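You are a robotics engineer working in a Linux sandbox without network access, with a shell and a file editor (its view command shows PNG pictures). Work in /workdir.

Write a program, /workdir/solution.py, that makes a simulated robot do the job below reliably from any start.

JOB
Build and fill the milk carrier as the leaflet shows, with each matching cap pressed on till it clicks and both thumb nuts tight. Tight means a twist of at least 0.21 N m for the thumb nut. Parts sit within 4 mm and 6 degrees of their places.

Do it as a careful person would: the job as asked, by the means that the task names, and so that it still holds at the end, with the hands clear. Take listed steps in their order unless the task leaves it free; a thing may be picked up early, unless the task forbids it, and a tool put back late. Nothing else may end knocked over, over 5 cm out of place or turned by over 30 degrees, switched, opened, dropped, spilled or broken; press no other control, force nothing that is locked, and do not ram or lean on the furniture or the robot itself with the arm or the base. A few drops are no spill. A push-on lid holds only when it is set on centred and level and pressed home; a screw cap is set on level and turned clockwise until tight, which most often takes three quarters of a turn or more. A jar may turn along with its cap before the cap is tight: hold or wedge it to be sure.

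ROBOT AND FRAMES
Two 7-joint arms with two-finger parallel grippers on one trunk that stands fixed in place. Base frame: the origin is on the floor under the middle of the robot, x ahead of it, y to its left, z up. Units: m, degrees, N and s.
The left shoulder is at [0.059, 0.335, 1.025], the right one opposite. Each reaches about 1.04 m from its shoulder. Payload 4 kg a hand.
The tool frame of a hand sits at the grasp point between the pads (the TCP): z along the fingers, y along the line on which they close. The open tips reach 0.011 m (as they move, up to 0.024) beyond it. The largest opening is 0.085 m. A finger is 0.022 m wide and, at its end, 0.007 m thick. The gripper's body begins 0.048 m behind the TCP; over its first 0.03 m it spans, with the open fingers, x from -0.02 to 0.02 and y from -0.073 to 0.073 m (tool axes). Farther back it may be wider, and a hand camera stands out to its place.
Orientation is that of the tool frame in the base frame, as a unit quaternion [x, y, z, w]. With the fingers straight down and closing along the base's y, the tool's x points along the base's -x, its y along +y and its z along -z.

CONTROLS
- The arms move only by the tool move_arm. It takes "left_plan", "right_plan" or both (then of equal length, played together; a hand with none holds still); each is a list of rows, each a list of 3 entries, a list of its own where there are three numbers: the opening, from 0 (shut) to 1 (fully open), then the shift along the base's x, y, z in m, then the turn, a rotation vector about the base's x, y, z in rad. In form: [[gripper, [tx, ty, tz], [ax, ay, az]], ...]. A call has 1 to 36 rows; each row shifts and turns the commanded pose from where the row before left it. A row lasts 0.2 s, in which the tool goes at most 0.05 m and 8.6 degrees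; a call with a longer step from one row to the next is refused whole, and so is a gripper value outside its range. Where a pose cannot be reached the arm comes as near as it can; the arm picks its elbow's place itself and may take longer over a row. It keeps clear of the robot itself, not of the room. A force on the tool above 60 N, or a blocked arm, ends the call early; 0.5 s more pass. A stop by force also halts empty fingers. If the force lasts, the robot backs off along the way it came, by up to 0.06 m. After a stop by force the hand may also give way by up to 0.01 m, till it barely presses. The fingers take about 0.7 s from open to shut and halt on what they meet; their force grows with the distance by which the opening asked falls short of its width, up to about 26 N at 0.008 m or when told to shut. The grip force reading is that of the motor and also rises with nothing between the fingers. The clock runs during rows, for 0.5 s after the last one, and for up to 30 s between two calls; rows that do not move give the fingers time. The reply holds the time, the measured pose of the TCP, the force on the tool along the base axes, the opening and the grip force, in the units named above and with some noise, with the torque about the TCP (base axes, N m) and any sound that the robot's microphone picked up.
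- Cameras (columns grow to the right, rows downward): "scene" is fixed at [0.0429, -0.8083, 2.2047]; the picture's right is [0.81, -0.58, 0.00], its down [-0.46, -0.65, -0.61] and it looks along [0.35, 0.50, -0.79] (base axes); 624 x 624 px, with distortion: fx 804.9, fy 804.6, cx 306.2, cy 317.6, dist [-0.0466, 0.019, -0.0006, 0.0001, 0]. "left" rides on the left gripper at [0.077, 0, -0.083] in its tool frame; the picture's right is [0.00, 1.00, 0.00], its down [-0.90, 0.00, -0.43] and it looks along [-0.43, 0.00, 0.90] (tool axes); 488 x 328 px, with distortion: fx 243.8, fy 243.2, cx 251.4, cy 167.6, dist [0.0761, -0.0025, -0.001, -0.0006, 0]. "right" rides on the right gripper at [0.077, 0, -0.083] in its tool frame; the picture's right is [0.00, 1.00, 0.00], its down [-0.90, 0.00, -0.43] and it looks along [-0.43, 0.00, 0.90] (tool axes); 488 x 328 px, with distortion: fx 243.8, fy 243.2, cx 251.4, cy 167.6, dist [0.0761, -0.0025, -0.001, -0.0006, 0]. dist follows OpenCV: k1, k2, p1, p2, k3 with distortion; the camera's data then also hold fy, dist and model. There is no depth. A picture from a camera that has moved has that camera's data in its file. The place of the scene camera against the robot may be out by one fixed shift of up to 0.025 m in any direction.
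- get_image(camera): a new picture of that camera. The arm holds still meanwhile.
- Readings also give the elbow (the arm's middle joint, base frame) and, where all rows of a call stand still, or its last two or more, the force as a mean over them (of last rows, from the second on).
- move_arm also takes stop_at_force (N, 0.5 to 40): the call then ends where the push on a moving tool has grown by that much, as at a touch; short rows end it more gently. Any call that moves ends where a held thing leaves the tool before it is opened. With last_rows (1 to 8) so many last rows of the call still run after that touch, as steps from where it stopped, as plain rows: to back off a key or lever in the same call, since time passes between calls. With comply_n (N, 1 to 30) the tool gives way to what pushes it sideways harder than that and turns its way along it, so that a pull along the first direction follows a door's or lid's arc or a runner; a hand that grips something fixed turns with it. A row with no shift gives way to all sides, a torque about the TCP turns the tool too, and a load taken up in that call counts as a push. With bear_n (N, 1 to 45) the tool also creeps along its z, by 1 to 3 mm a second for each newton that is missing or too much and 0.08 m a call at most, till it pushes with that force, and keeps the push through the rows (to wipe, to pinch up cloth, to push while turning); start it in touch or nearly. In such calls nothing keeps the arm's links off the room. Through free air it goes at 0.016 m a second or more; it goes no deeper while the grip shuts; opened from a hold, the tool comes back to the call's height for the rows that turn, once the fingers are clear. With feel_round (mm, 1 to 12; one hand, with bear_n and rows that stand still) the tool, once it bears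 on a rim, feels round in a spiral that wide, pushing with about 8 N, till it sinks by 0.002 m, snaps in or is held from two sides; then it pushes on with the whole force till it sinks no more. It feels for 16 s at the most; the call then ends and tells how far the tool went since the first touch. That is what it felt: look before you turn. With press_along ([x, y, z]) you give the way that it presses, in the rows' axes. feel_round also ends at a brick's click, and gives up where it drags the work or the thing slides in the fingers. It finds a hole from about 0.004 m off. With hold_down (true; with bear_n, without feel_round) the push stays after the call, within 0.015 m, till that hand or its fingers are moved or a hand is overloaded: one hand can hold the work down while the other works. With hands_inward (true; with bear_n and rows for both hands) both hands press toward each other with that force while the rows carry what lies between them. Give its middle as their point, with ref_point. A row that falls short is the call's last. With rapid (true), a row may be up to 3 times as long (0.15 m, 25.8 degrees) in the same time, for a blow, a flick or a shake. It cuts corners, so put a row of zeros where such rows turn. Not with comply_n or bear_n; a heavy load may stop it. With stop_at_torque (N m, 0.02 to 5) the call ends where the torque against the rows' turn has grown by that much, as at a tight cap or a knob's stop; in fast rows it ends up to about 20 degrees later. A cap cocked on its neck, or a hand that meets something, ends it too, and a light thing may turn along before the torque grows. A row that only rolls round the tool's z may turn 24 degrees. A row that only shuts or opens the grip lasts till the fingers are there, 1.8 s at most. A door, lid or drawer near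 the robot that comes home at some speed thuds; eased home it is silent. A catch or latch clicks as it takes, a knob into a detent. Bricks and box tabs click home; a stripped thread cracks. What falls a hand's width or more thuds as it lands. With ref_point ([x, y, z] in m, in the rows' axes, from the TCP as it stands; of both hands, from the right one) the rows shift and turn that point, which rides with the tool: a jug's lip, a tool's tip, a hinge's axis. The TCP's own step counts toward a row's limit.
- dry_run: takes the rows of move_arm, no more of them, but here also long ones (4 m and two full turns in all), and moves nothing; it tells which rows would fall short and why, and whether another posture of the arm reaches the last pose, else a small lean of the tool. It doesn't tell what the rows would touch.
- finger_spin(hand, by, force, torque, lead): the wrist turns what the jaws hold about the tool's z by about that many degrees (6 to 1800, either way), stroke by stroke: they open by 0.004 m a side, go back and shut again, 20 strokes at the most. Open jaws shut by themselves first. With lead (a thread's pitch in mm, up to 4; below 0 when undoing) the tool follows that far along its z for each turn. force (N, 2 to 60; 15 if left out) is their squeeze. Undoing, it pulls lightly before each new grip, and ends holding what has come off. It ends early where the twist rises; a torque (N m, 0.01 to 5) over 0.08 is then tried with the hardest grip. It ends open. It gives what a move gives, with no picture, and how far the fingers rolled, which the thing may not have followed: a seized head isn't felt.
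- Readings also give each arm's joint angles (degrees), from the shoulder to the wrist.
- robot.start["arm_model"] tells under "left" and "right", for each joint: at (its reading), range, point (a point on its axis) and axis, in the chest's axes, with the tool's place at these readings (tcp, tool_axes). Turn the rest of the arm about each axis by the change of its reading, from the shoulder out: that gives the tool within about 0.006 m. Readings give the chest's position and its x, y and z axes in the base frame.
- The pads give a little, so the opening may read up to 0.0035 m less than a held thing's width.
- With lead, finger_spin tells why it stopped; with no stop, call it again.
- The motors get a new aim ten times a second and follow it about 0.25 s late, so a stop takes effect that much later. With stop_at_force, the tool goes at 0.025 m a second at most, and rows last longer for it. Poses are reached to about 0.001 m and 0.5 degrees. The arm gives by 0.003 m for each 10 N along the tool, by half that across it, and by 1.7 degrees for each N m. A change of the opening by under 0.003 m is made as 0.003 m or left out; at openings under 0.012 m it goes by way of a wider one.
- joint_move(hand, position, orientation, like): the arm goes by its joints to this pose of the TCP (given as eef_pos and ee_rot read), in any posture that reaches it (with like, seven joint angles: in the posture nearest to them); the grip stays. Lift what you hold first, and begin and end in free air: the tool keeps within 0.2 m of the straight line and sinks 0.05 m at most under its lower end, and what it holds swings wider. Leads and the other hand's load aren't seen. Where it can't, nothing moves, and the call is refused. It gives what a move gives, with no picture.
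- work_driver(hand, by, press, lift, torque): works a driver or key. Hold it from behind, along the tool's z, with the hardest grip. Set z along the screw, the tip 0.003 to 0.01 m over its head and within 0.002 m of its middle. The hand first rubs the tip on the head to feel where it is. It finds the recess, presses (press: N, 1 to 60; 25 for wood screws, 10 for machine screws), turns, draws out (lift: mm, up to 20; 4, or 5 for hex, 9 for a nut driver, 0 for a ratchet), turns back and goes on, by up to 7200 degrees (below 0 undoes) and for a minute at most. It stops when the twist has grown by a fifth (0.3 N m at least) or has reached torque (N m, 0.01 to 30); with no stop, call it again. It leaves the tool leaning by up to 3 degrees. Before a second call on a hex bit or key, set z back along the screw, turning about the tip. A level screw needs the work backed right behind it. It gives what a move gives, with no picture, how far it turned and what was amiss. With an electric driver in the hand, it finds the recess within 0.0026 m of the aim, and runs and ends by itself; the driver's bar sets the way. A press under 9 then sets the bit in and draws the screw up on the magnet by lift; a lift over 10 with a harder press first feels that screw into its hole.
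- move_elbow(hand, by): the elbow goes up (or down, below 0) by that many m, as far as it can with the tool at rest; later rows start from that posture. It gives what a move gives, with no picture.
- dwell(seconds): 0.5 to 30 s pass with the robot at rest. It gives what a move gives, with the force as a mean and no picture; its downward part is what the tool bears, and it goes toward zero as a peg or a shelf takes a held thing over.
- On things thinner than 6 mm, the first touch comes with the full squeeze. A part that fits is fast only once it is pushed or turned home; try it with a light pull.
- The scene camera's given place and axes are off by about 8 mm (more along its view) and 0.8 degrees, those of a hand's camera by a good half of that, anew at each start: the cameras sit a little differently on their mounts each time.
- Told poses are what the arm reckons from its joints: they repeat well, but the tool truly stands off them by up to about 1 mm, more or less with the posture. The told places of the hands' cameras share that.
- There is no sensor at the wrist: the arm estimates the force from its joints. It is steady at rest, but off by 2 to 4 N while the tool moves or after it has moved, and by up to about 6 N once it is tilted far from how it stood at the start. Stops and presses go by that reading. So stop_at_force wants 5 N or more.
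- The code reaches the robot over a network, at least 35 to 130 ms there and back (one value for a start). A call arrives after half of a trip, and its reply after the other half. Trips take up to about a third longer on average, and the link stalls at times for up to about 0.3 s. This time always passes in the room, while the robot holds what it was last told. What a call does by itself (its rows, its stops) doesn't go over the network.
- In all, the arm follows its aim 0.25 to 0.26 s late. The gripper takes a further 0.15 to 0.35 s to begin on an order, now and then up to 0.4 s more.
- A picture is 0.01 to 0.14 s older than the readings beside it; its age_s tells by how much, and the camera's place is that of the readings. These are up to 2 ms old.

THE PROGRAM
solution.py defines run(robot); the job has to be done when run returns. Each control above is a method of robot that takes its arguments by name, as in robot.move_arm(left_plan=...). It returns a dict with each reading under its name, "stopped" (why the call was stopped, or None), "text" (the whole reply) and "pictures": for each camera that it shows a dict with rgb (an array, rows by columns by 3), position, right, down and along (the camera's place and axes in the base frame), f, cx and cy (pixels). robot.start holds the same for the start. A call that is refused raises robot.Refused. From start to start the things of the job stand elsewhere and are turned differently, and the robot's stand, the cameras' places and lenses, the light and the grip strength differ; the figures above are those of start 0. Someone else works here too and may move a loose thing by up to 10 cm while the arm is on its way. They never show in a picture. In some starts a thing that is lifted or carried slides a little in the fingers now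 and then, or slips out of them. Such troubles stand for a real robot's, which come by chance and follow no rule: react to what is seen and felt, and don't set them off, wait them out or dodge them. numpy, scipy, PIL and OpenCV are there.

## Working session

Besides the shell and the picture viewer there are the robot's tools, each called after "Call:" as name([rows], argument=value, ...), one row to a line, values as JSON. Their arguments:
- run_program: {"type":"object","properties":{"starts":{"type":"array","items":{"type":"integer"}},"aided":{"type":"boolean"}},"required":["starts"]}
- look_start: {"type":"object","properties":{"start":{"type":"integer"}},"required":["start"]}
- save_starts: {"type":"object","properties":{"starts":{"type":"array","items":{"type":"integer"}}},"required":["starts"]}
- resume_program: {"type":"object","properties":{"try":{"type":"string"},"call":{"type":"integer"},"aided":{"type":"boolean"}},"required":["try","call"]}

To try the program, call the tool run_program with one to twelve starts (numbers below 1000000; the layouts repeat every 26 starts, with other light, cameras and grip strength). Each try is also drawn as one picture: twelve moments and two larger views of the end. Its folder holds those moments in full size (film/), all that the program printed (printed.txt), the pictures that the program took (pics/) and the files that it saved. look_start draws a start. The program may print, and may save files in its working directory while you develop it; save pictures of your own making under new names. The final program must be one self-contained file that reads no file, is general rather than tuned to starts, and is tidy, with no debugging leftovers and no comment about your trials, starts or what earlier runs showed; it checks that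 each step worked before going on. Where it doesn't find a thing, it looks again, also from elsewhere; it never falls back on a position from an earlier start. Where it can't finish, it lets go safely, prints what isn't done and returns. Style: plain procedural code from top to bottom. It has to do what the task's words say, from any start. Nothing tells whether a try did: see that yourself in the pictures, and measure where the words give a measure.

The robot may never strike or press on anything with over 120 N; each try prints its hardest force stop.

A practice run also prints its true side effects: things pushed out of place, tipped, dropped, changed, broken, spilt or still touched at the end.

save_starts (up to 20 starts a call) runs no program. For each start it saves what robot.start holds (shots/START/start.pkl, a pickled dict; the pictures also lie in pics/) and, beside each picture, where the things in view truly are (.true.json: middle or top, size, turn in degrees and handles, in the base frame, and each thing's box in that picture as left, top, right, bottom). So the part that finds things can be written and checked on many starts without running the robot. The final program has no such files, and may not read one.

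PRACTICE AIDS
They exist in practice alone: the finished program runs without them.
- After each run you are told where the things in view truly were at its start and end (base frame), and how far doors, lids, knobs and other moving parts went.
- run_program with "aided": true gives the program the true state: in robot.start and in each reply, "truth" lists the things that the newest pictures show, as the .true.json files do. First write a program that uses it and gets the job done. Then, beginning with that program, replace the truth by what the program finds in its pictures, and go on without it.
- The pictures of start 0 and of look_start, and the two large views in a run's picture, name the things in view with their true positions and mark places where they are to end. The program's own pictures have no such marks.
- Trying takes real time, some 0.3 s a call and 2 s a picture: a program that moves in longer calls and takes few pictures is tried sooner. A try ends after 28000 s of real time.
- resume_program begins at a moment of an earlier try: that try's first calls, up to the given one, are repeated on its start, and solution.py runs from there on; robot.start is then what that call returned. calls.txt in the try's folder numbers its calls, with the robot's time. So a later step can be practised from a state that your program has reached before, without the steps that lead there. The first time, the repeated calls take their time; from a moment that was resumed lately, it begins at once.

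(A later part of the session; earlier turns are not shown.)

```bash
cd /workdir && cat src/e_look.py
```

```text
# ---------------------------------------------------------------- going places and looking

def is_held(side):
    return -0.005 < reading(side, "opening") - HANDS[side]["hold"].width < 0.008 and reading(side, "opening") > 0.002


def check_held(side):
    name = HANDS[side]["holds"]
    if name and not is_held(side):
        HANDS[side]["holds"] = None
        raise Dropped(name, side)


def elbow_room(side):
    return -placed(np.linalg.inv(STATE["wall"]), reading(side, "elbow"))[1]


def mind_elbow(side):
    """Raise an elbow that has swung out toward the wall."""
    shoulder = HANDS[side]["shoulder"]
    sideways = unit(np.cross([0, 0, 1], backed(tool(side), WRIST)[:3, 3] - shoulder))
    if elbow_room(side) < 0.12 and (reading(side, "elbow") - shoulder) @ sideways * (sideways @ STATE["wall"][:3, 1]) > 0.02:
        take_reply(STATE["robot"].move_elbow(hand=side, by=0.1))


def follow(side, path):
    """Go along the path, in shorter stretches the nearer the elbow is to the wall. Returns why the arm was stopped, or None."""
    hand, stopped = HANDS[side], None
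    while len(path) and not stopped:
        count = int(np.clip((elbow_room(side) - 0.07) / (0.012 if hand["holds"] else 0.025), 2, 36))
        stopped, path = play({side: np.vstack([hand["aim"], path[:count]])}), path[count:]
        check_held(side)
        mind_elbow(side)
    return stopped


def path_to(side, goal):
    """The steps to a pose: brisk ones for an empty hand, short ones for a loaded hand, so that a thing that slips isn't flung."""
    hand = HANDS[side]
    if not hand["holds"]:
        return between([hand["aim"], *np.repeat(route(side, goal), 2, axis=0)])
    corners = low_route(side, goal) if gone([hand["aim"], goal] * (1 - UP))[-1] > 0.04 else None
    return evenly(np.array([hand["aim"], *route(side, goal)]) if corners is None else corners, 0.016)


def go(side, goal, opening=None):
    """Travel to a pose through free air."""
    if opening is not None:
        HANDS[side]["opening"] = opening
    for _ in range(3):
        stopped = follow(side, path_to(side, goal))
        if not stopped:
            if not HANDS[side]["holds"]:
                HANDS[side]["aim"] = goal + 0.3 * (pose_of(side, tool(side), goal[3]) - goal)
            return
        move(side, within_reach(side, HANDS[side]["aim"] + 0.02 * UP), step=0.01)
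    raise Trouble(f"the {side} arm was held up: {stopped}")


def choose_parking(table):
    """Let the arms wait well apart, the left one as near the wall as is safe."""
    spare = -placed(np.linalg.inv(table), HANDS["left"]["shoulder"])[1] - 0.21
    HANDS["left"]["heading"] = yaw_of(table) + np.clip(spare / 0.41, -12 * DEG, 20 * DEG)
    HANDS["right"]["heading"] = yaw_of(table) - 20 * DEG


def park(side):
    if np.abs(HANDS[side]["aim"] - parking(side)).max() > 0.02:
        go(side, parking(side))


def travel(side, goal, opening=None):
    park(other(side))
    go(side, goal, opening)


def viewpoint(side, target, distance, heading, roll, lean, above):
    """The pose nearest to the wanted one from which a hand's camera has the target so far above its middle, and how far off it is."""
    options = np.array(list(itertools.product(np.arange(0, 0.2, 0.025), np.array([0, -30, 30, -60, 60]) * DEG,
                                              np.array([0, -45, 45, -90, 90]) * DEG, np.arange(-30, 41, 5) * DEG)))
    frames = np.tile(np.eye(4), (len(options), 1, 1))
    frames[:, :3, :3] = Rotation.from_euler("ZYZ", [heading, -lean, roll] + options[:, [1, 3, 2]] * [1, -1, 1]).as_matrix() @ DOWN
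    eyes = target - (distance + options[:, :1]) * (frames[:, :3, :3] @ CAMERA_AXES @ [0, -np.sin(above), np.cos(above)])
    frames[:, :3, 3] = eyes - frames[:, :3, :3] @ CAMERA_AT
    poses, costs = poses_of(side, frames), np.abs(options) @ [6, 1, 1, 1.5]
    outline, fixed = outline_of(side), boxes_but(HANDS[side]["holds"])
    good = (reach(side, poses) > 0.004) & (lowest(poses, outline) > STATE["ceiling"])
    for i in sorted(np.flatnonzero(good), key=costs.__getitem__)[:300]:
        if room(poses[i], outline, fixed)[0] > 0.025:
            return poses[i], costs[i]
    return None, np.inf


def watch(target, distance, heading=None, roll=0.0, lean=26 * DEG, sides=None, above=0.0):
    """A list with a view of the target from the hand that does it best; empty if none can."""
    options = []
    for side in sides or STATE["sides"]:
        pose, cost = viewpoint(side, target, distance, azimuth(side, target) if heading is None else heading, roll, lean, above)
        options.append((cost + np.linalg.norm(target - HANDS[side]["shoulder"]), side, pose))
    _, side, pose = min(options, key=lambda option: option[0])
    if pose is None:
        return []
    try:
        travel(side, pose, None if HANDS[side]["holds"] else 0.0)
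    except Blocked:
        return []
    return [snap(side)]


def look_around(target, distance):
    """Views of the target from five sides, clear of the fingers."""
    side = by_distance(target, STATE["sides"])[0]
    return [view for heading, lean in np.array([(0, 14), (90, -17), (0, 43), (-90, -17), (0, -15)]) * DEG
            for view in watch(target, distance, azimuth(side, target) + heading, lean=lean, above=12 * DEG)]


def look_over_table(roll):
    return [view for y, x in itertools.product((-0.12, -0.4, -0.7, -0.95), (0.12, 0.35))
            for view in watch(placed(THINGS["table"]["at"], [x, y, 0]), 0.4, roll=roll)]


def by_distance(point, sides=SIDES):
    return sorted(sides, key=lambda side: np.linalg.norm(point[:3] - HANDS[side]["shoulder"]))


def learn_grey(views):
    for side in {view["camera"] for view in views}:
        STATE[side + " grey"] = table_grey([view for view in views if view["camera"] == side])
    for view in views:
        view.pop("colours", None)


def scene_middle():
    """The frame on the table at which the scene camera is aimed, with x away from the robot."""
    scene = STATE["robot"].start["pictures"]["scene"]
    position, along = np.array(scene["position"]), np.array(scene["along"])
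    middle = position + along * (TABLE - position[2]) / along[2]
    return frame(*middle, np.arctan2(middle[1], middle[0]))


def find_floor():
    """Look where the scene camera is aimed, and then around there, for the carrier's floor."""
    ahead, views = scene_middle(), []
    for offset in ((0, 0), (-0.05, -0.15), (-0.05, 0.15), (0.1, 0), (0, -0.3)):
        target = placed(ahead, [*offset, 0])
        views += watch(target, 0.45, sides=by_distance(target)[:1])
        found = search("floor", 1, views[-2:], target, 0.4, span=0.012, least=1.2, step=0.01)
        if found:
            flip = abs(wrapped(yaw_of(found[0]) - yaw_of(ahead))) > np.pi / 2
            add_thing("floor", "floor", found[0] @ frame(yaw=np.pi * flip))
            return views
    raise Trouble("the carrier's floor was not found")


def find_fixed(of_kind, views, middle, radius, **options):
    """Find a large thing, with more views of where it should be if these don't show it."""
    for distance, roll in ((0.45, 0), (0.5, 40 * DEG), (0.5, -40 * DEG), (None, None)):
        found = search(of_kind, 1, views, middle, radius, span=0.012, least=0.85, **options)
        if found:
            return add_thing(of_kind, of_kind, found[0])
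        views += watch(middle, distance, roll=roll) if distance else []
    raise Trouble(f"the {of_kind} was not found")


def find_loose(views):
    """Add the loose things that are still missing and that the views show. Returns whether all are known."""
    middle = placed(THINGS["table"]["at"], [0.25, -0.55, 0])
    for of_kind, count in LOOSE.items():
        missing = [name for name in (f"{of_kind} {k + 1}" for k in range(count)) if name not in THINGS]
        for name, where in zip(missing, search(of_kind, len(missing), views, middle, 0.62, least=1.35) if missing else []):
            add_thing(name, of_kind, where)
            if of_kind in ("bottle", "cap"):
                paint = THINGS[name]["paint"] = paint_of(name, views)
                if not paint or sum(THINGS[each]["paint"] == paint for each in named(of_kind)) > 2:
                    del THINGS[name]
    return sum(thing["kind"] in LOOSE for thing in THINGS.values()) == sum(LOOSE.values())


def complete(views):
    """Look over the table from more sides until all the loose things are known."""
    for roll in (50 * DEG, -50 * DEG, None):
        if find_loose(views):
            return
        views += look_over_table(roll) if roll else []
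    raise Trouble("some of the parts were not found")


def survey():
    """Find the floor, the rack and the furniture, and learn how the hands' cameras sit. Until it is seen, the wall is taken to be near."""
    THINGS.clear()
    STATE.update(ceiling=TABLE + 0.25, sides=SIDES, wall=frame(*HANDS["left"]["shoulder"], yaw_of(scene_middle())) @ frame(y=0.15))
    for side in SIDES:
        move(side, np.array([*HANDS[side]["aim"][:2], 1.04, *HANDS[side]["aim"][3:]]), parking(side), opening=0.0)
    views = find_floor()
    middle = THINGS["floor"]["at"][:3, 3]
    add_thing("table", "table", frame(*middle[:2], TABLE, yaw_of(STATE["wall"])) @ frame(-0.2, 0.5))
    STATE["sides"] = [side for side in SIDES if np.linalg.norm(middle - HANDS[side]["shoulder"]) < 0.92] or by_distance(middle)[:1]
    for side, (roll, lean) in itertools.product(STATE["sides"], ((-80, 15), (0, 26), (80, 15))):
        views += watch(middle, 0.36, roll=roll * DEG, lean=lean * DEG, sides=[side])
    views = [view for view in views if view["camera"] in STATE["sides"]]
    learn_grey(views)
    calibrate(views)
    find_fixed("rack", views, middle, 0.45, step=0.008)
    for name, of_kind, y, z in RACK:
        add_thing(name, of_kind, THINGS["rack"]["at"] @ frame(0, y, z), "rack")
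    away = THINGS["rack"]["at"][:3, 3] - middle
    ahead = frame(*middle[:2], TABLE, np.arctan2(-away[0], away[1]))
    for y in (0.12, 0.36):
        views += watch(placed(ahead, [-0.1, y, 0]), 0.45, yaw_of(ahead))
    find_fixed("table", views, placed(ahead, [-0.22, 0.58, 0]), 0.25, step=0.012, yaws=yaw_of(ahead) + np.arange(-24, 25, 1.5) * DEG)
    table = STATE["wall"] = THINGS["table"]["at"]
    choose_parking(table)
    for x, y, lean in ((0.14, -0.12, 26), (0.3, -0.15, 35), (0.3, -0.5, 35), (0.1, -0.6, 26), (0.3, -0.85, 35), (0.1, -0.9, 26)):
        views += watch(placed(table, [x, y, 0]), 0.45, yaw_of(table), lean=lean * DEG)
    learn_grey(views)
    find_fixed("leaflet", views, placed(ahead, [0.22, 0, 0]), 0.25, step=0.008, yaws=yaw_of(table) + np.arange(-30, 31, 2) * DEG)
    align("rack", views, 0.003)
    STATE.update(ceiling=CRUISE, survey=views)
    complete(views)


def has_left(name, views):
    """Whether the views show neither a loose thing's colour nor its edges at its place."""
    model, where = model_of(name), THINGS[name]["at"]
    hits, shown = probe(views, [cover_map(view, movables([name])) for view in views], model["probes"][model["probes"][:, 3] == model["probes"][0, 3]],
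                        np.array([[*where[:3, 3], yaw_of(where)]]), not model["symmetry"])
    return np.mean(shown > 0) > 0.75 and hits.sum() < 0.3 * shown.sum() and not locate(name, views, (0.004,))


def search_colours(name, views, radius):
    """Look for a loose thing on the table around its last place. Returns whether it was found."""
    thing = THINGS.pop(name)
    for where in search(thing["kind"], 2, views, thing["at"][:3, 3], radius, least=1.35):
        THINGS[name] = dict(thing, at=where)
        if "paint" not in thing or paint_of(name, views) == thing["paint"]:
            return True
    THINGS[name] = thing
    return False


def look_for(name, middle, radius):
    """Look at a place from all sides for a part that may lie any way, and at what it may have pushed. Returns whether it is there."""
    of_kind = THINGS[name]["kind"]
    STATE["ceiling"] = CRUISE + 0.06 * (of_kind == "end board")
    views = look_around(middle, 0.24 if of_kind in ("cap", "nut") else 0.3)
    STATE["ceiling"] = CRUISE
    if len(views) < 2 or not examine(name, views, middle, radius):
        return False
    for each in neighbours(name, 0.02):
        locate(THINGS[each]["on"] or each, views)
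    return True


def neighbours(name, distance):
    """The parts near a thing that are not yet in the carrier."""
    return [each for each, thing in THINGS.items() if each != name and thing["kind"] in SEATS and thing["on"] != "floor"
            and gaps(boxes_of([name])[None], boxes_of([each]), distance)[0] < distance]


def middle_of(name):
    return (THINGS[name]["at"] @ heart_of(name))[:3, 3]


def places_to_look(name):
    """Where a lost part may be, and how far around: below its last place, then wherever its colour shows on the table."""
    below, views = (middle_of(name) + [*middle_of(name)[:2], TABLE]) / 2, []
    yield below, 0.16
    for roll in (0, 60 * DEG):
        views += look_over_table(roll)
        for place in coloured_patches(name, views, below):
            yield place, 0.1


def find_fallen(name):
    """Find a part however it lies. If it is off the middle of the views, it is looked at once more."""
    THINGS[name]["doubts"] += 1
    for middle, radius in places_to_look(name):
        if look_for(name, middle, radius) and (np.linalg.norm(middle_of(name) - middle) < 0.07 or look_for(name, middle_of(name), 0.08)):
            return
    raise Trouble(f"the {THINGS[name]['kind']} was not found again")


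def find_again(name):
    """Look for a thing that isn't where it was. A loose one that stood upright has most likely been moved a little."""
    middle, views, thing = np.array([*THINGS[name]["at"][:2, 3], TABLE]), [], THINGS[name]
    if name in ("floor", "rack"):
        for rolls, radius, turn in (((0,), 0.03, 15), ((60, -60), 0.12, 35)):
            views = [view for roll in rolls for view in watch(middle, 0.42, roll=roll * DEG)]
            if search_edges(name, views, radius, turn * DEG):
                return
        raise Trouble(f"the {name} was not found again")
    for roll in (0, 60) if thing["kind"] in LOOSE and not thing["doubts"] and not is_astray(name) else ():
        views += watch(middle, 0.31, roll=roll * DEG)
        if search_colours(name, views, 0.15):
            THINGS[name]["doubts"] = 1
            return
    find_fallen(name)


def refresh(views):
    """Find the loose things again that the views show to have left their places. Returns whether there were any."""
    before = {name: THINGS[name]["at"] for name in loose_things()}
    gone = [name for name in before if has_left(name, views)]
    for name in gone:
        find_again(name)
    return any(np.linalg.norm((THINGS[name]["at"] - before[name])[:3, 3]) > 0.005 for name in gone)


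def locate(name, views, spans=(0.003, 0.012)):
    """Take a thing's exact place from the views. Returns whether they show it there."""
    before = THINGS[name]["at"]
    for span in spans:
        if align(name, views, span)[0] > 0.5:
            return True
        set_frame(name, before)
    return False
```

```bash
cd /workdir && cat src/f_handle.py
```

```text
# ---------------------------------------------------------------- taking and putting down

def apart(first, second):
    """The distance and the angle between two frames."""
    step = np.linalg.inv(first) @ second
    return np.linalg.norm(step[:3, 3]), np.linalg.norm(cv2.Rodrigues(step[:3, :3])[0])


def aim_at(side, where):
    """The pose for a tool frame near the hand's present one."""
    return pose_of(side, where, HANDS[side]["aim"][3])


def opening_for(name, side, grip):
    """The opening with which to come down over a thing: as wide as its neighbours let it be, in case it leans."""
    width, spare = HANDS[side]["hold"][:2]
    poses = poses_of(side, [backed(THINGS[name]["at"] @ grip, distance) for distance in (0, HOVER / 2, HOVER)])
    openings = np.minimum(width + 2 * spare + np.array([0.012, 0.008, 0.004]), WIDEST)
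    return next((opening for opening in openings if room(poses, hand_boxes(opening), boxes_but(name, "table")).min() > 0.004), width + 2 * spare)


def close_in(name, side, grip):
    """Bring the open hand over the thing, looking on the way. Returns whether the thing is still where it was."""
    before, opening, whole = THINGS[name]["at"], opening_for(name, side, grip), THINGS[name]["on"] or name
    hover = pose_of(side, backed(before @ grip, HOVER))
    rise = CRUISE + 0.01 - lowest(hover, hand_boxes(opening))[0]
    if rise > 0.02:
        travel(side, within_reach(side, hover + rise * UP), opening)
        if refresh([snap(side)]):
            return False
    travel(side, hover, opening)
    views = [snap(side)]
    if not locate(whole, views, (0.003,) if is_astray(name) else (0.003, 0.012)) and THINGS[whole]["doubts"] < 2:
        find_again(whole)
        return False
    shift, turn = apart(before, THINGS[name]["at"])
    return shift < 0.006 and turn < 6 * DEG and not refresh(views)


def between_pads(side, name, planned):
    """A thing's frame in the tool frame, once the pads have centred and squared it."""
    grip = np.linalg.inv(tool(side)) @ THINGS[name]["at"]
    square = np.eye(4)
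    square[:3, :3] = cv2.Rodrigues(np.cross(grip[:3, :3] @ planned[:3, 1], [0, 1, 0]))[0]
    grip = square @ grip
    return frame(y=-placed(grip, planned[:3, 3])[1]) @ grip


def let_go(side):
    """Open the fingers a little and draw the hand back along them."""
    width, spare = HANDS[side]["hold"][:2]
    HANDS[side]["holds"] = None
    move(side, opening=max(width + 2 * spare, 0.0125, HANDS[side]["opening"]), rest=2)
    move(side, aim_at(side, backed(frame_of(HANDS[side]["aim"]), HOVER)), step=0.01, rest=1)


def close_on(side, at):
    """Bring the open hand to this tool frame and shut it. Returns whether it holds something as wide as it should; if not, it draws back."""
    stopped = move(side, aim_at(side, backed(at, 0.8 * HOVER)), aim_at(side, at), step=0.005, rest=1, stop_at_force=8)
    if not stopped:
        move(side, opening=0.0, rest=2)
    if stopped or not is_held(side):
        STATE["misses"] += 1
        let_go(side)
        return False
    return True


def take(name, chosen):
    """Pick a thing up as planned. Returns whether it is in the hand."""
    side, grip = chosen["side"], chosen["grip"]
    HANDS[side]["hold"] = chosen["hold"]
    if not close_in(name, side, grip):
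        return False
    if not close_on(side, THINGS[name]["at"] @ grip):
        find_fallen(name)
        return False
    HANDS[side].update(holds=name, grip=between_pads(side, name, grip), source=THINGS[name]["at"])
    THINGS[name].update(on=None, doubts=0)
    STATE["misses"] = 0
    move(side, HANDS[side]["aim"] + chosen["hold"].lift * UP, step=0.005, stop_at_force=20)
    check_held(side)
    return True


def hand_over(name, taker):
    """Pass the held thing to the other hand. Returns whether that has it; if not, the thing is put down."""
    side, giver = taker["side"], other(taker["side"])
    HANDS[side]["hold"] = taker["hold"]
    travel(giver, holding_at(giver, taker["meeting"]))
    for _ in range(2):
        look_at_load(giver, snap(giver))
        go(side, pose_of(side, backed(THINGS[name]["at"] @ taker["grip"], HOVER)), opened_for(taker["hold"]))
        check_held(giver)
        if close_on(side, THINGS[name]["at"] @ taker["grip"]):
            HANDS[side].update(holds=name, grip=between_pads(side, name, taker["grip"]), source=None)
            let_go(giver)
            check_held(side)
            return True
    check_held(giver)
    put_back(giver)
    return False


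def holding_at(side, where):
    """The pose that brings the held thing to this frame."""
    return pose_of(side, where @ np.linalg.inv(HANDS[side]["grip"]))


def look_at_load(side, view, ground=None):
    """Take from the view whether the held thing has slid along the fingers or turned between the pads.

    Of the flat boards and the bar the camera sees only the top, which doesn't tell; they right themselves as they go in.
    Of an end board it tells enough only if the board is known to touch the ground at this height.
    """
    name, hand = HANDS[side]["holds"], HANDS[side]
    telling = side in STATE["sides"] and (ground or THINGS[name]["kind"] not in (*PLAIN, "end board"))
    seen = telling and trace(dict(view, rim=-30), name, 0.001)
    if not seen:
        return
    lever = max(0.03, 0.6 * np.linalg.norm(hand["grip"][:3, 3]))
    slips = np.array(list(itertools.product(np.arange(-24, 40) * 0.0005, np.arange(-0.25, 0.25, 0.0005 / lever), np.arange(-2, 3) * 0.0005)))
    steps = np.tile(np.eye(4), (len(slips), 1, 1))
    steps[:, :3, :3] = Rotation.from_rotvec(slips[:, 1:2] * [0, 1, 0]).as_matrix()
    steps[:, :3, 3] = slips[:, [2, 1, 0]] * [1, 0, 1] + [0, 0, 0.012] - 0.012 * steps[:, :3, 2]
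    points = placed(hand["grip"], seen["points"])
    moves = np.array([shifts(seen, view["tool"] @ step @ hand["grip"]) for step in (frame(z=0.002), frame(tilt=(0, 0.002 / lever)))])
    weights = np.minimum(np.abs(moves).max(0) / 2, 1) ** 2 * (np.abs(seen["normal"][:, 1]) > 0.7 if ground else 1)
    use = weights > 0.1
    merit = np.concatenate([edge_match(view, view["tool"] @ some, points[use], seen["normal"][use], weights[use]) for some in np.array_split(steps, 20)])
    if ground:
        boxes = (view["tool"] @ steps @ hand["grip"])[:, None] @ model_of(name)["boxes"]
        risen = boxes[:, 0, 2, 3] - boxes_of([name])[0, 2, 3]
        merit -= 200 * np.maximum(np.abs(lowest_of(boxes) - ground) - 0.0008, 0) + 60 * np.maximum(np.maximum(risen, -slips[:, 0]) - 0.0008, 0)
    sizes = np.abs(slips * [1, lever, 1])
    best = np.argmax(merit - np.minimum(sizes[:, :2], 0.003).sum(1) * 30 - sizes @ [3, 3, 30])
    if sizes[best, :2].max() > 0.0017 and merit[best] > merit[sizes[:, :2].max(1) < 0.0006].max() + 0.16:
        hand["grip"] = steps[best] @ hand["grip"]
        THINGS[name]["at"] = view["tool"] @ hand["grip"]


def put_down(side, spot):
    name = HANDS[side]["holds"]
    travel(side, holding_at(side, frame(z=0.035) @ spot))
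    look_at_load(side, snap(side))
    move(side, holding_at(side, frame(z=0.008) @ spot), step=0.004, stop_at_force=8)
    move(side, holding_at(side, frame(z=-0.0015) @ spot), step=0.002, stop_at_force=8)
    doubtful = THINGS[name]["kind"] == "end board" or THINGS[name]["at"][2, 3] > spot[2, 3] + 0.004
    let_go(side)
    THINGS[name]["at"] = spot
    if doubtful or not locate(name, [snap(side)]):
        find_fallen(name)


def ease_off(side):
    """Lower the held thing until it rests on something, and let it go."""
    move(side, HANDS[side]["aim"] + UP * (TABLE - HANDS[side]["aim"][2]), step=0.004, stop_at_force=8)
    let_go(side)


def put_back(side):
    """Put the held thing down where it was taken, or straight below if it came from the other hand."""
    name = HANDS[side]["holds"]
    if HANDS[side]["source"] is not None:
        return put_down(side, HANDS[side]["source"])
    park(other(side))
    ease_off(side)
    find_fallen(name)


def recover(name, side):
    """Find a thing again that has left the fingers."""
    let_go(side)
    find_fallen(name)


def finished(floor):
    """The boxes of the carrier with all its boards, standing there."""
    boards = [seat @ KINDS[of_kind]["boxes"] for of_kind, seats in SEATS.items() if of_kind not in LOOSE for seat in seats]
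    return floor @ np.concatenate([KINDS["floor"]["boxes"], *boards])


def surroundings(floor):
    """The boxes of the fixed things and of the carrier, once it is built there."""
    return np.concatenate([boxes_of(["table", "leaflet", "rack"]), finished(floor)])


def free_spots(name, keep_clear):
    """Places on the open table for a part: first those with room around them, near the arms and away from the table's edge."""
    model, table, views = model_of(name), THINGS["table"]["at"], STATE["survey"]
    yaws = np.arange(0, min(model["symmetry"], np.pi) or 0.1, 30 * DEG)
    spots = np.array([table @ frame(x, -y, model["height"] - TABLE, yaw) for x in np.arange(0.04, 0.4, 0.02) for y in np.arange(0.08, 1.1, 0.02) for yaw in yaws])
    distance = np.min([np.linalg.norm(spots[:, :2, 3] - HANDS[side]["shoulder"][:2], axis=1) for side in STATE["sides"]], axis=0)
    spots, distance = spots[distance < 0.82], distance[distance < 0.82]
    around = np.abs(model["boxes"][0, [0, 1], [0, 1]]).max() if not model["symmetry"] else model["boxes"][0, [0, 1], [0, 1]]
    hits, shown = probe(views, [cover_map(view, []) for view in views], probes((GREY, oblong(*(around + np.full(2, 0.02))), 0)),
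                        np.column_stack([spots[:, :2, 3], np.full(len(spots), TABLE), np.arctan2(spots[:, 1, 0], spots[:, 0, 0])]), False)
    inside = np.linalg.inv(table) @ spots @ model["boxes"][0]
    on_table = ((hits > 0.3 * shown).all(1) | (inside[:, 1, 3] > -0.7)) & (inside[:, 0, 3] - np.abs(inside[:, 0, :3]).sum(1) > 0.015)
    spots, distance = spots[on_table], distance[on_table]
    fixed = np.concatenate([boxes_but(name, "table"), boxes_of(["table"])[:1], keep_clear])
    free = np.concatenate([gaps(spots[first:first + 300, None] @ model["boxes"][:4], fixed, 0.07) for first in range(0, len(spots), 300)])
    merit = free - 0.25 * np.maximum(np.abs(distance - 0.56) - 0.1, 0) - 0.05 * np.linalg.norm(spots[:, :2, 3] - THINGS[name]["at"][:2, 3], axis=1)
    merit -= 0.7 * np.maximum(0.12 - (np.linalg.inv(table) @ spots)[:, 0, 3], 0)
    return [spots[i] for i in np.argsort(-merit) if free[i] > 0.015]


def good_spots(name, floor, keep_clear, seats):
    """Free spots from which a part can go to one of the seats, once the carrier stands at `floor`."""
    of_kind, others = THINGS[name]["kind"], boxes_but(name, "floor")
    later = np.concatenate([surroundings(floor), others[gaps(others[:, None], keep_clear) > 0.012]]) if of_kind in LOOSE else boxes_but(name)
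    spots = free_spots(name, np.concatenate([finished(floor), keep_clear]))
    for spot in spots[:40:2] + spots[40::1 + len(spots) // 100]:
        onward = plan_seating(of_kind, spot, seats or SEATS[of_kind], floor, later)
        if onward and onward["merit"] > 0.01:
            yield spot


def would_swing(name):
    """Whether a thing lies so far over that it would swing in the usual hold."""
    return THINGS[name]["kind"] in ("bottle", "block") and THINGS[name]["at"][2, 2] < 0.8


def ways_to_take(name, fixed):
    of_kind = THINGS[name]["kind"]
    holds = ([] if would_swing(name) else HOLDS[of_kind]) + (odd_holds(of_kind) if is_astray(name) else [])
    return grasps(of_kind, THINGS[name]["at"], fixed, holds, STATE["sides"])


def plan_aside(name, spots):
    """Grips, one for each hand in turn, by which a part comes to stand on one of the spots, and that spot; no grips if there is no way."""
    of_kind, where, fixed = THINGS[name]["kind"], THINGS[name]["at"], boxes_but(name)
    firsts = ways_to_take(name, fixed)
    holds, tried = list({id(first["hold"]): first["hold"] for first in firsts if first["grip"][2, 2] < -0.3}.values())[:24], []
    for spot in itertools.islice(spots, 0 if not firsts else 12 if is_astray(name) else None):
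        tried.append(spot)
        chosen = holds and plan(of_kind, where, [[frame(z=0.035) @ spot, spot]], fixed, holds=holds)
        if chosen:
            return [chosen], chosen["way"][-1]
    for count, spot in itertools.product((0, 1), tried[::4]):
        stages = [grasps(of_kind, None, fixed, odd_holds(of_kind), SIDES) for _ in range(count)] + [grasps(of_kind, spot, fixed, HOLDS[of_kind], SIDES)]
        for first in firsts[:6] + firsts[6::1 + len(firsts) // 8]:
            passes = plan_passes(first, where, stages, fixed)
            if passes:
                return [first, *passes], spot
    return [], None


def set_aside(name, floor, keep_clear=NOTHING, seats=None, depth=0):
    """Stand a part upright on a better spot. If its neighbours are in the hand's way, they are moved first."""
    for _ in range(6):
        chain, spot = plan_aside(name, good_spots(name, floor, keep_clear, seats))
        try:
            if chain and take(name, chain[0]) and all(hand_over(name, taker) for taker in chain[1:]):
                return put_down(chain[-1]["side"], spot)
        except Dropped as dropped:
            recover(*dropped.args)
        if not chain:
            near = [each for each in neighbours(name, 0.08) if not THINGS[each]["on"] or is_astray(name)]
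            if not near or depth > 1:
                break
            freeing = [each for each in near if ways_to_take(name, boxes_but(name, each))]
            tallest = max(freeing or near, key=lambda each: np.ptp(model_of(each)["edges"][:, 2]) - apart(THINGS[name]["at"], THINGS[each]["at"])[0])
            set_aside(tallest, floor, keep_clear, depth=depth + 1)
    raise Trouble(f"the {THINGS[name]['kind']} could not be moved to a better place")


# ---------------------------------------------------------------- making room to work

def ease_of_bar(where, later):
    """How well the bar can be taken from there."""
    chosen = plan_seating("bar", where, SEATS["bar"], THINGS["floor"]["at"], later) or plan("bar", where, [[where]], later)
    return chosen["merit"] if chosen else -1.0


def drawings(where, later):
    """Ways to draw the bar along its y, about pivots on its axis: how well it can be taken after each, and its frames."""
    for pivot in (10, 0.25, -0.25, 0.12, -0.12):
        for distance in np.arange(0.01, min(0.2, 0.6 * abs(pivot)), 0.01):
            frames = np.array([where @ frame(pivot, yaw=-part / pivot) @ frame(-pivot) for part in np.linspace(0, distance, 6)])
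            if gaps(frames[None, -1:] @ KINDS["bar"]["boxes"], later[later[:, 2, 3] > TABLE])[0] < 0.004:
                break
            ease = ease_of_bar(frames[-1], later)
            yield ease - 0.02 * distance, frames, RAKE
            if ease > 0.015:
                break


def pushings(where, later):
    """The same for ways to push it along its length, to where it can then be drawn."""
    for distance in (-0.15, -0.1, -0.05, 0.05, 0.1, 0.15):
        frames = np.array([where @ frame(part) for part in np.linspace(0, distance, 6)])
        if gaps(frames[None, 1:] @ KINDS["bar"]["boxes"], later[later[:, 2, 3] > TABLE])[0] > -0.004:
            yield max([-1.0] + [way[0] for way in drawings(frames[-1], later)]) - 0.003 - 0.02 * abs(distance), frames, 0.0


def sliding_path(side, frames, opening, fixed):
    """Poses that lead the bar through the frames, with open fingers behind it or shut ones at its end; None if there is no room."""
    best, most = None, 0.0015
    way = np.array([0, 1] if opening else [np.sign((np.linalg.inv(frames[0]) @ frames[-1])[0, 3]), 0])
    frames = [frames[0] @ frame(*-0.006 * way), *frames, frames[-1] @ frame(*-0.004 * way)]
    for place, first, last in itertools.product((0, -0.02, 0.02) if opening else (-0.133 * way[0],), range(10, 46, 5), range(0, 41, 10)):
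        stops = []
        for where, lean in zip(frames, np.array([first, *np.linspace(first, last, len(frames) - 2), last]) * DEG):
            behind = way[1] * (0.0085 + 0.011 * np.tan(lean) + 0.011 * np.cos(lean))
            stops.append(tips_at(where @ frame(place, -behind, 0.003 + 0.011 * np.sin(lean), -90 * DEG), lean, opening))
        path = poses_of(side, np.array([backed(stops[0], HOVER), *stops, backed(stops[-1], HOVER)]))
        inside = reach(side, path).min()
        if inside > 0.002:
            merit = min(room(path, hand_boxes(opening), fixed, 0.004).min(), inside) - 0.001 * first * DEG - 0.002 * abs(place)
            if merit > most:
                best, most = path, merit
    return best


def choose_slide(name, ways, least):
    """The best of the ways that a hand can follow: the loose things in its way, the bar's frames, the hand, its path and its opening."""
    options = []
    for merit, frames, opening in ways:
        in_way = [each for each in loose_things() if each != name and gaps(boxes_of([each])[None], frames @ KINDS["bar"]["boxes"][0])[0] < 0.012]
        if merit > least:
            options.append((merit - 0.003 * len(in_way), in_way, frames, opening))
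    for _, in_way, frames, opening in sorted(options, key=lambda option: -option[0])[:15]:
        for side in by_distance(frames[-1, :3, 3], STATE["sides"]):
            path = sliding_path(side, frames, opening, boxes_but(name, *in_way))
            if path is not None:
                return in_way, frames, side, path, opening
    return None


def draw_in(name, later):
    """Where the bar lies too far off to be taken, slide it nearer with the finger tips. Returns whether anything was moved."""
    for count in range(8):
        if THINGS[name]["at"][:2, 1] @ THINGS[name]["at"][:2, 3] > 0:
            THINGS[name]["at"] = THINGS[name]["at"] @ frame(yaw=np.pi)
        where = THINGS[name]["at"]
        ease = ease_of_bar(where, later)
        slide = ease < 0.01 and (choose_slide(name, drawings(where, later), max(ease, 0) + 0.003)
                                 or ease < 0.004 and choose_slide(name, pushings(where, later), max(ease, -0.003)))
        if not slide:
            return count > 0
        in_way, frames, side, path, opening = slide
        if in_way:
            set_aside(in_way[0], THINGS["floor"]["at"], frames @ KINDS["bar"]["boxes"][0])
            continue
        travel(side, path[0], opening)
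        views = [snap(side)]
        if locate(name, views) and apart(where, THINGS[name]["at"])[0] < 0.004:
            move(side, *path[1:-1], step=0.005, turn=3 * DEG, stop_at_force=10)
            move(side, aim_at(side, backed(frame_of(HANDS[side]["aim"]), HOVER)), step=0.01, rest=1)
            THINGS[name]["at"], views = frames[-1], [snap(side)]
        if not locate(name, views):
            find_again(name)
    return True


def is_workable(floor):
    """Whether the arms reach every seat of the boards and nuts with the floor standing there."""
    for of_kind in ("end board", "side board", "nut"):
        for seat in SEATS[of_kind]:
            sources = [floor @ seat] if of_kind == "nut" else [THINGS["rack"]["at"] @ frame(0, y, z) for _, k, y, z in RACK if k == of_kind]
            chosen = plan_seating(of_kind, sources[0], [seat], floor, NOTHING)
            if not chosen or chosen["merit"] < 0.014:
                return False
    return True


def working_place():
    """Where the floor is to stand: where it is, or else near the table's front edge, beside the rack."""
    floor, table = THINGS["floor"]["at"], THINGS["table"]["at"]
    if is_workable(floor):
        return floor
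    beside = (np.linalg.inv(table) @ THINGS["rack"]["at"])[1, 3] - 0.2
    places = [table @ frame(0.12, beside - shift, 0.016, 4 * DEG) for shift in np.arange(0, 0.12, 0.005)]
    return next(place for place in places if gaps((place @ KINDS["floor"]["boxes"])[None], boxes_of(["rack"]))[0] > 0.02)


def floor_path(goal, count):
    start = THINGS["floor"]["at"]
    turn = wrapped(yaw_of(goal) - yaw_of(start))
    return np.array([frame(*(start[:3, 3] + t * (goal - start)[:3, 3]), yaw_of(start) + t * turn) for t in np.linspace(0, 1, count)])


def shift_floor(goal):
    """Take the floor by its two rods and carry it to the goal, just above the table."""
    views = watch(THINGS["floor"]["at"][:3, 3], 0.33)
    if not locate("floor", views):
        return find_again("floor")
    if refresh(views):
        return
    grips, costs = grips_of(HOLDS["floor"][0])
    path, holds = floor_path(goal, 28), {}
    for side, y in zip(SIDES, (ROD, -ROD)):
        options, HANDS[side]["hold"] = frame(0, y) @ grips, HOLDS["floor"][0]
        merit = rate(side, HOLDS["floor"][0], path[[0, -1]] @ options[:, None], 0, boxes_but(*members("floor"))) - costs
        if not np.isfinite(merit.max()):
            raise Trouble("the rods of the floor are out of reach")
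        holds[side] = options[np.argmax(merit)]
    for side in by_distance(HANDS["left"]["aim"]):
        go(side, pose_of(side, backed(path[0] @ holds[side], HOVER)), 0.026)
    if locate("floor", [snap(side) for side in SIDES]) and apart(path[0], THINGS["floor"]["at"])[0] < 0.006:
        path = floor_path(goal, 28)
        stopped = [move(side, aim_at(side, path[0] @ holds[side]), step=0.005, stop_at_force=8) for side in SIDES]
        if not any(stopped):
            for side in SIDES:
                HANDS[side]["opening"] = 0.0
            play({side: np.tile(HANDS[side]["aim"], (6, 1)) for side in SIDES})
            if all(is_held(side) for side in SIDES):
                lifted = np.array([frame(z=0.003) @ path[0], *(frame(z=0.006) @ path), frame(z=0.003) @ path[-1], path[-1], path[-1]])
                play({side: np.vstack([HANDS[side]["aim"], poses_of(side, lifted @ holds[side])]) for side in SIDES}, stop_at_force=25)
                left, right = (placed(tool(side) @ np.linalg.inv(holds[side]), [0, y, 0]) for side, y in zip(SIDES, (ROD, -ROD)))
                set_frame("floor", frame(*(left + right)[:2] / 2, TABLE + 0.016, np.arctan2((right - left)[0], (left - right)[1])))
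        for side in SIDES:
            let_go(side)
        locate("floor", [snap(side) for side in SIDES])


def make_room():
    """Move the floor to where the arms can work on it, and move the loose things that would be out of their reach."""
    goal = working_place()
    for _ in range(4):
        if apart(goal, THINGS["floor"]["at"])[0] < 0.008:
            break
        swept = floor_path(goal, 6) @ KINDS["floor"]["boxes"][0]
        for name in loose_things():
            if gaps(boxes_of([name])[None], swept)[0] < 0.012:
                set_aside(name, goal, swept)
        shift_floor(goal)
    floor = THINGS["floor"]["at"]
    later = np.concatenate([surroundings(floor), [floor @ box(-0.055, 0.055, -0.07, 0.07, 0, 0.145)]])
    for name in loose_things():
        of_kind, where = THINGS[name]["kind"], THINGS[name]["at"]
        if of_kind == "bar":
            draw_in(name, later)
        elif not plan(of_kind, where, [[where]], later, np.arange(-30, 31, 5)):
            set_aside(name, floor)
```

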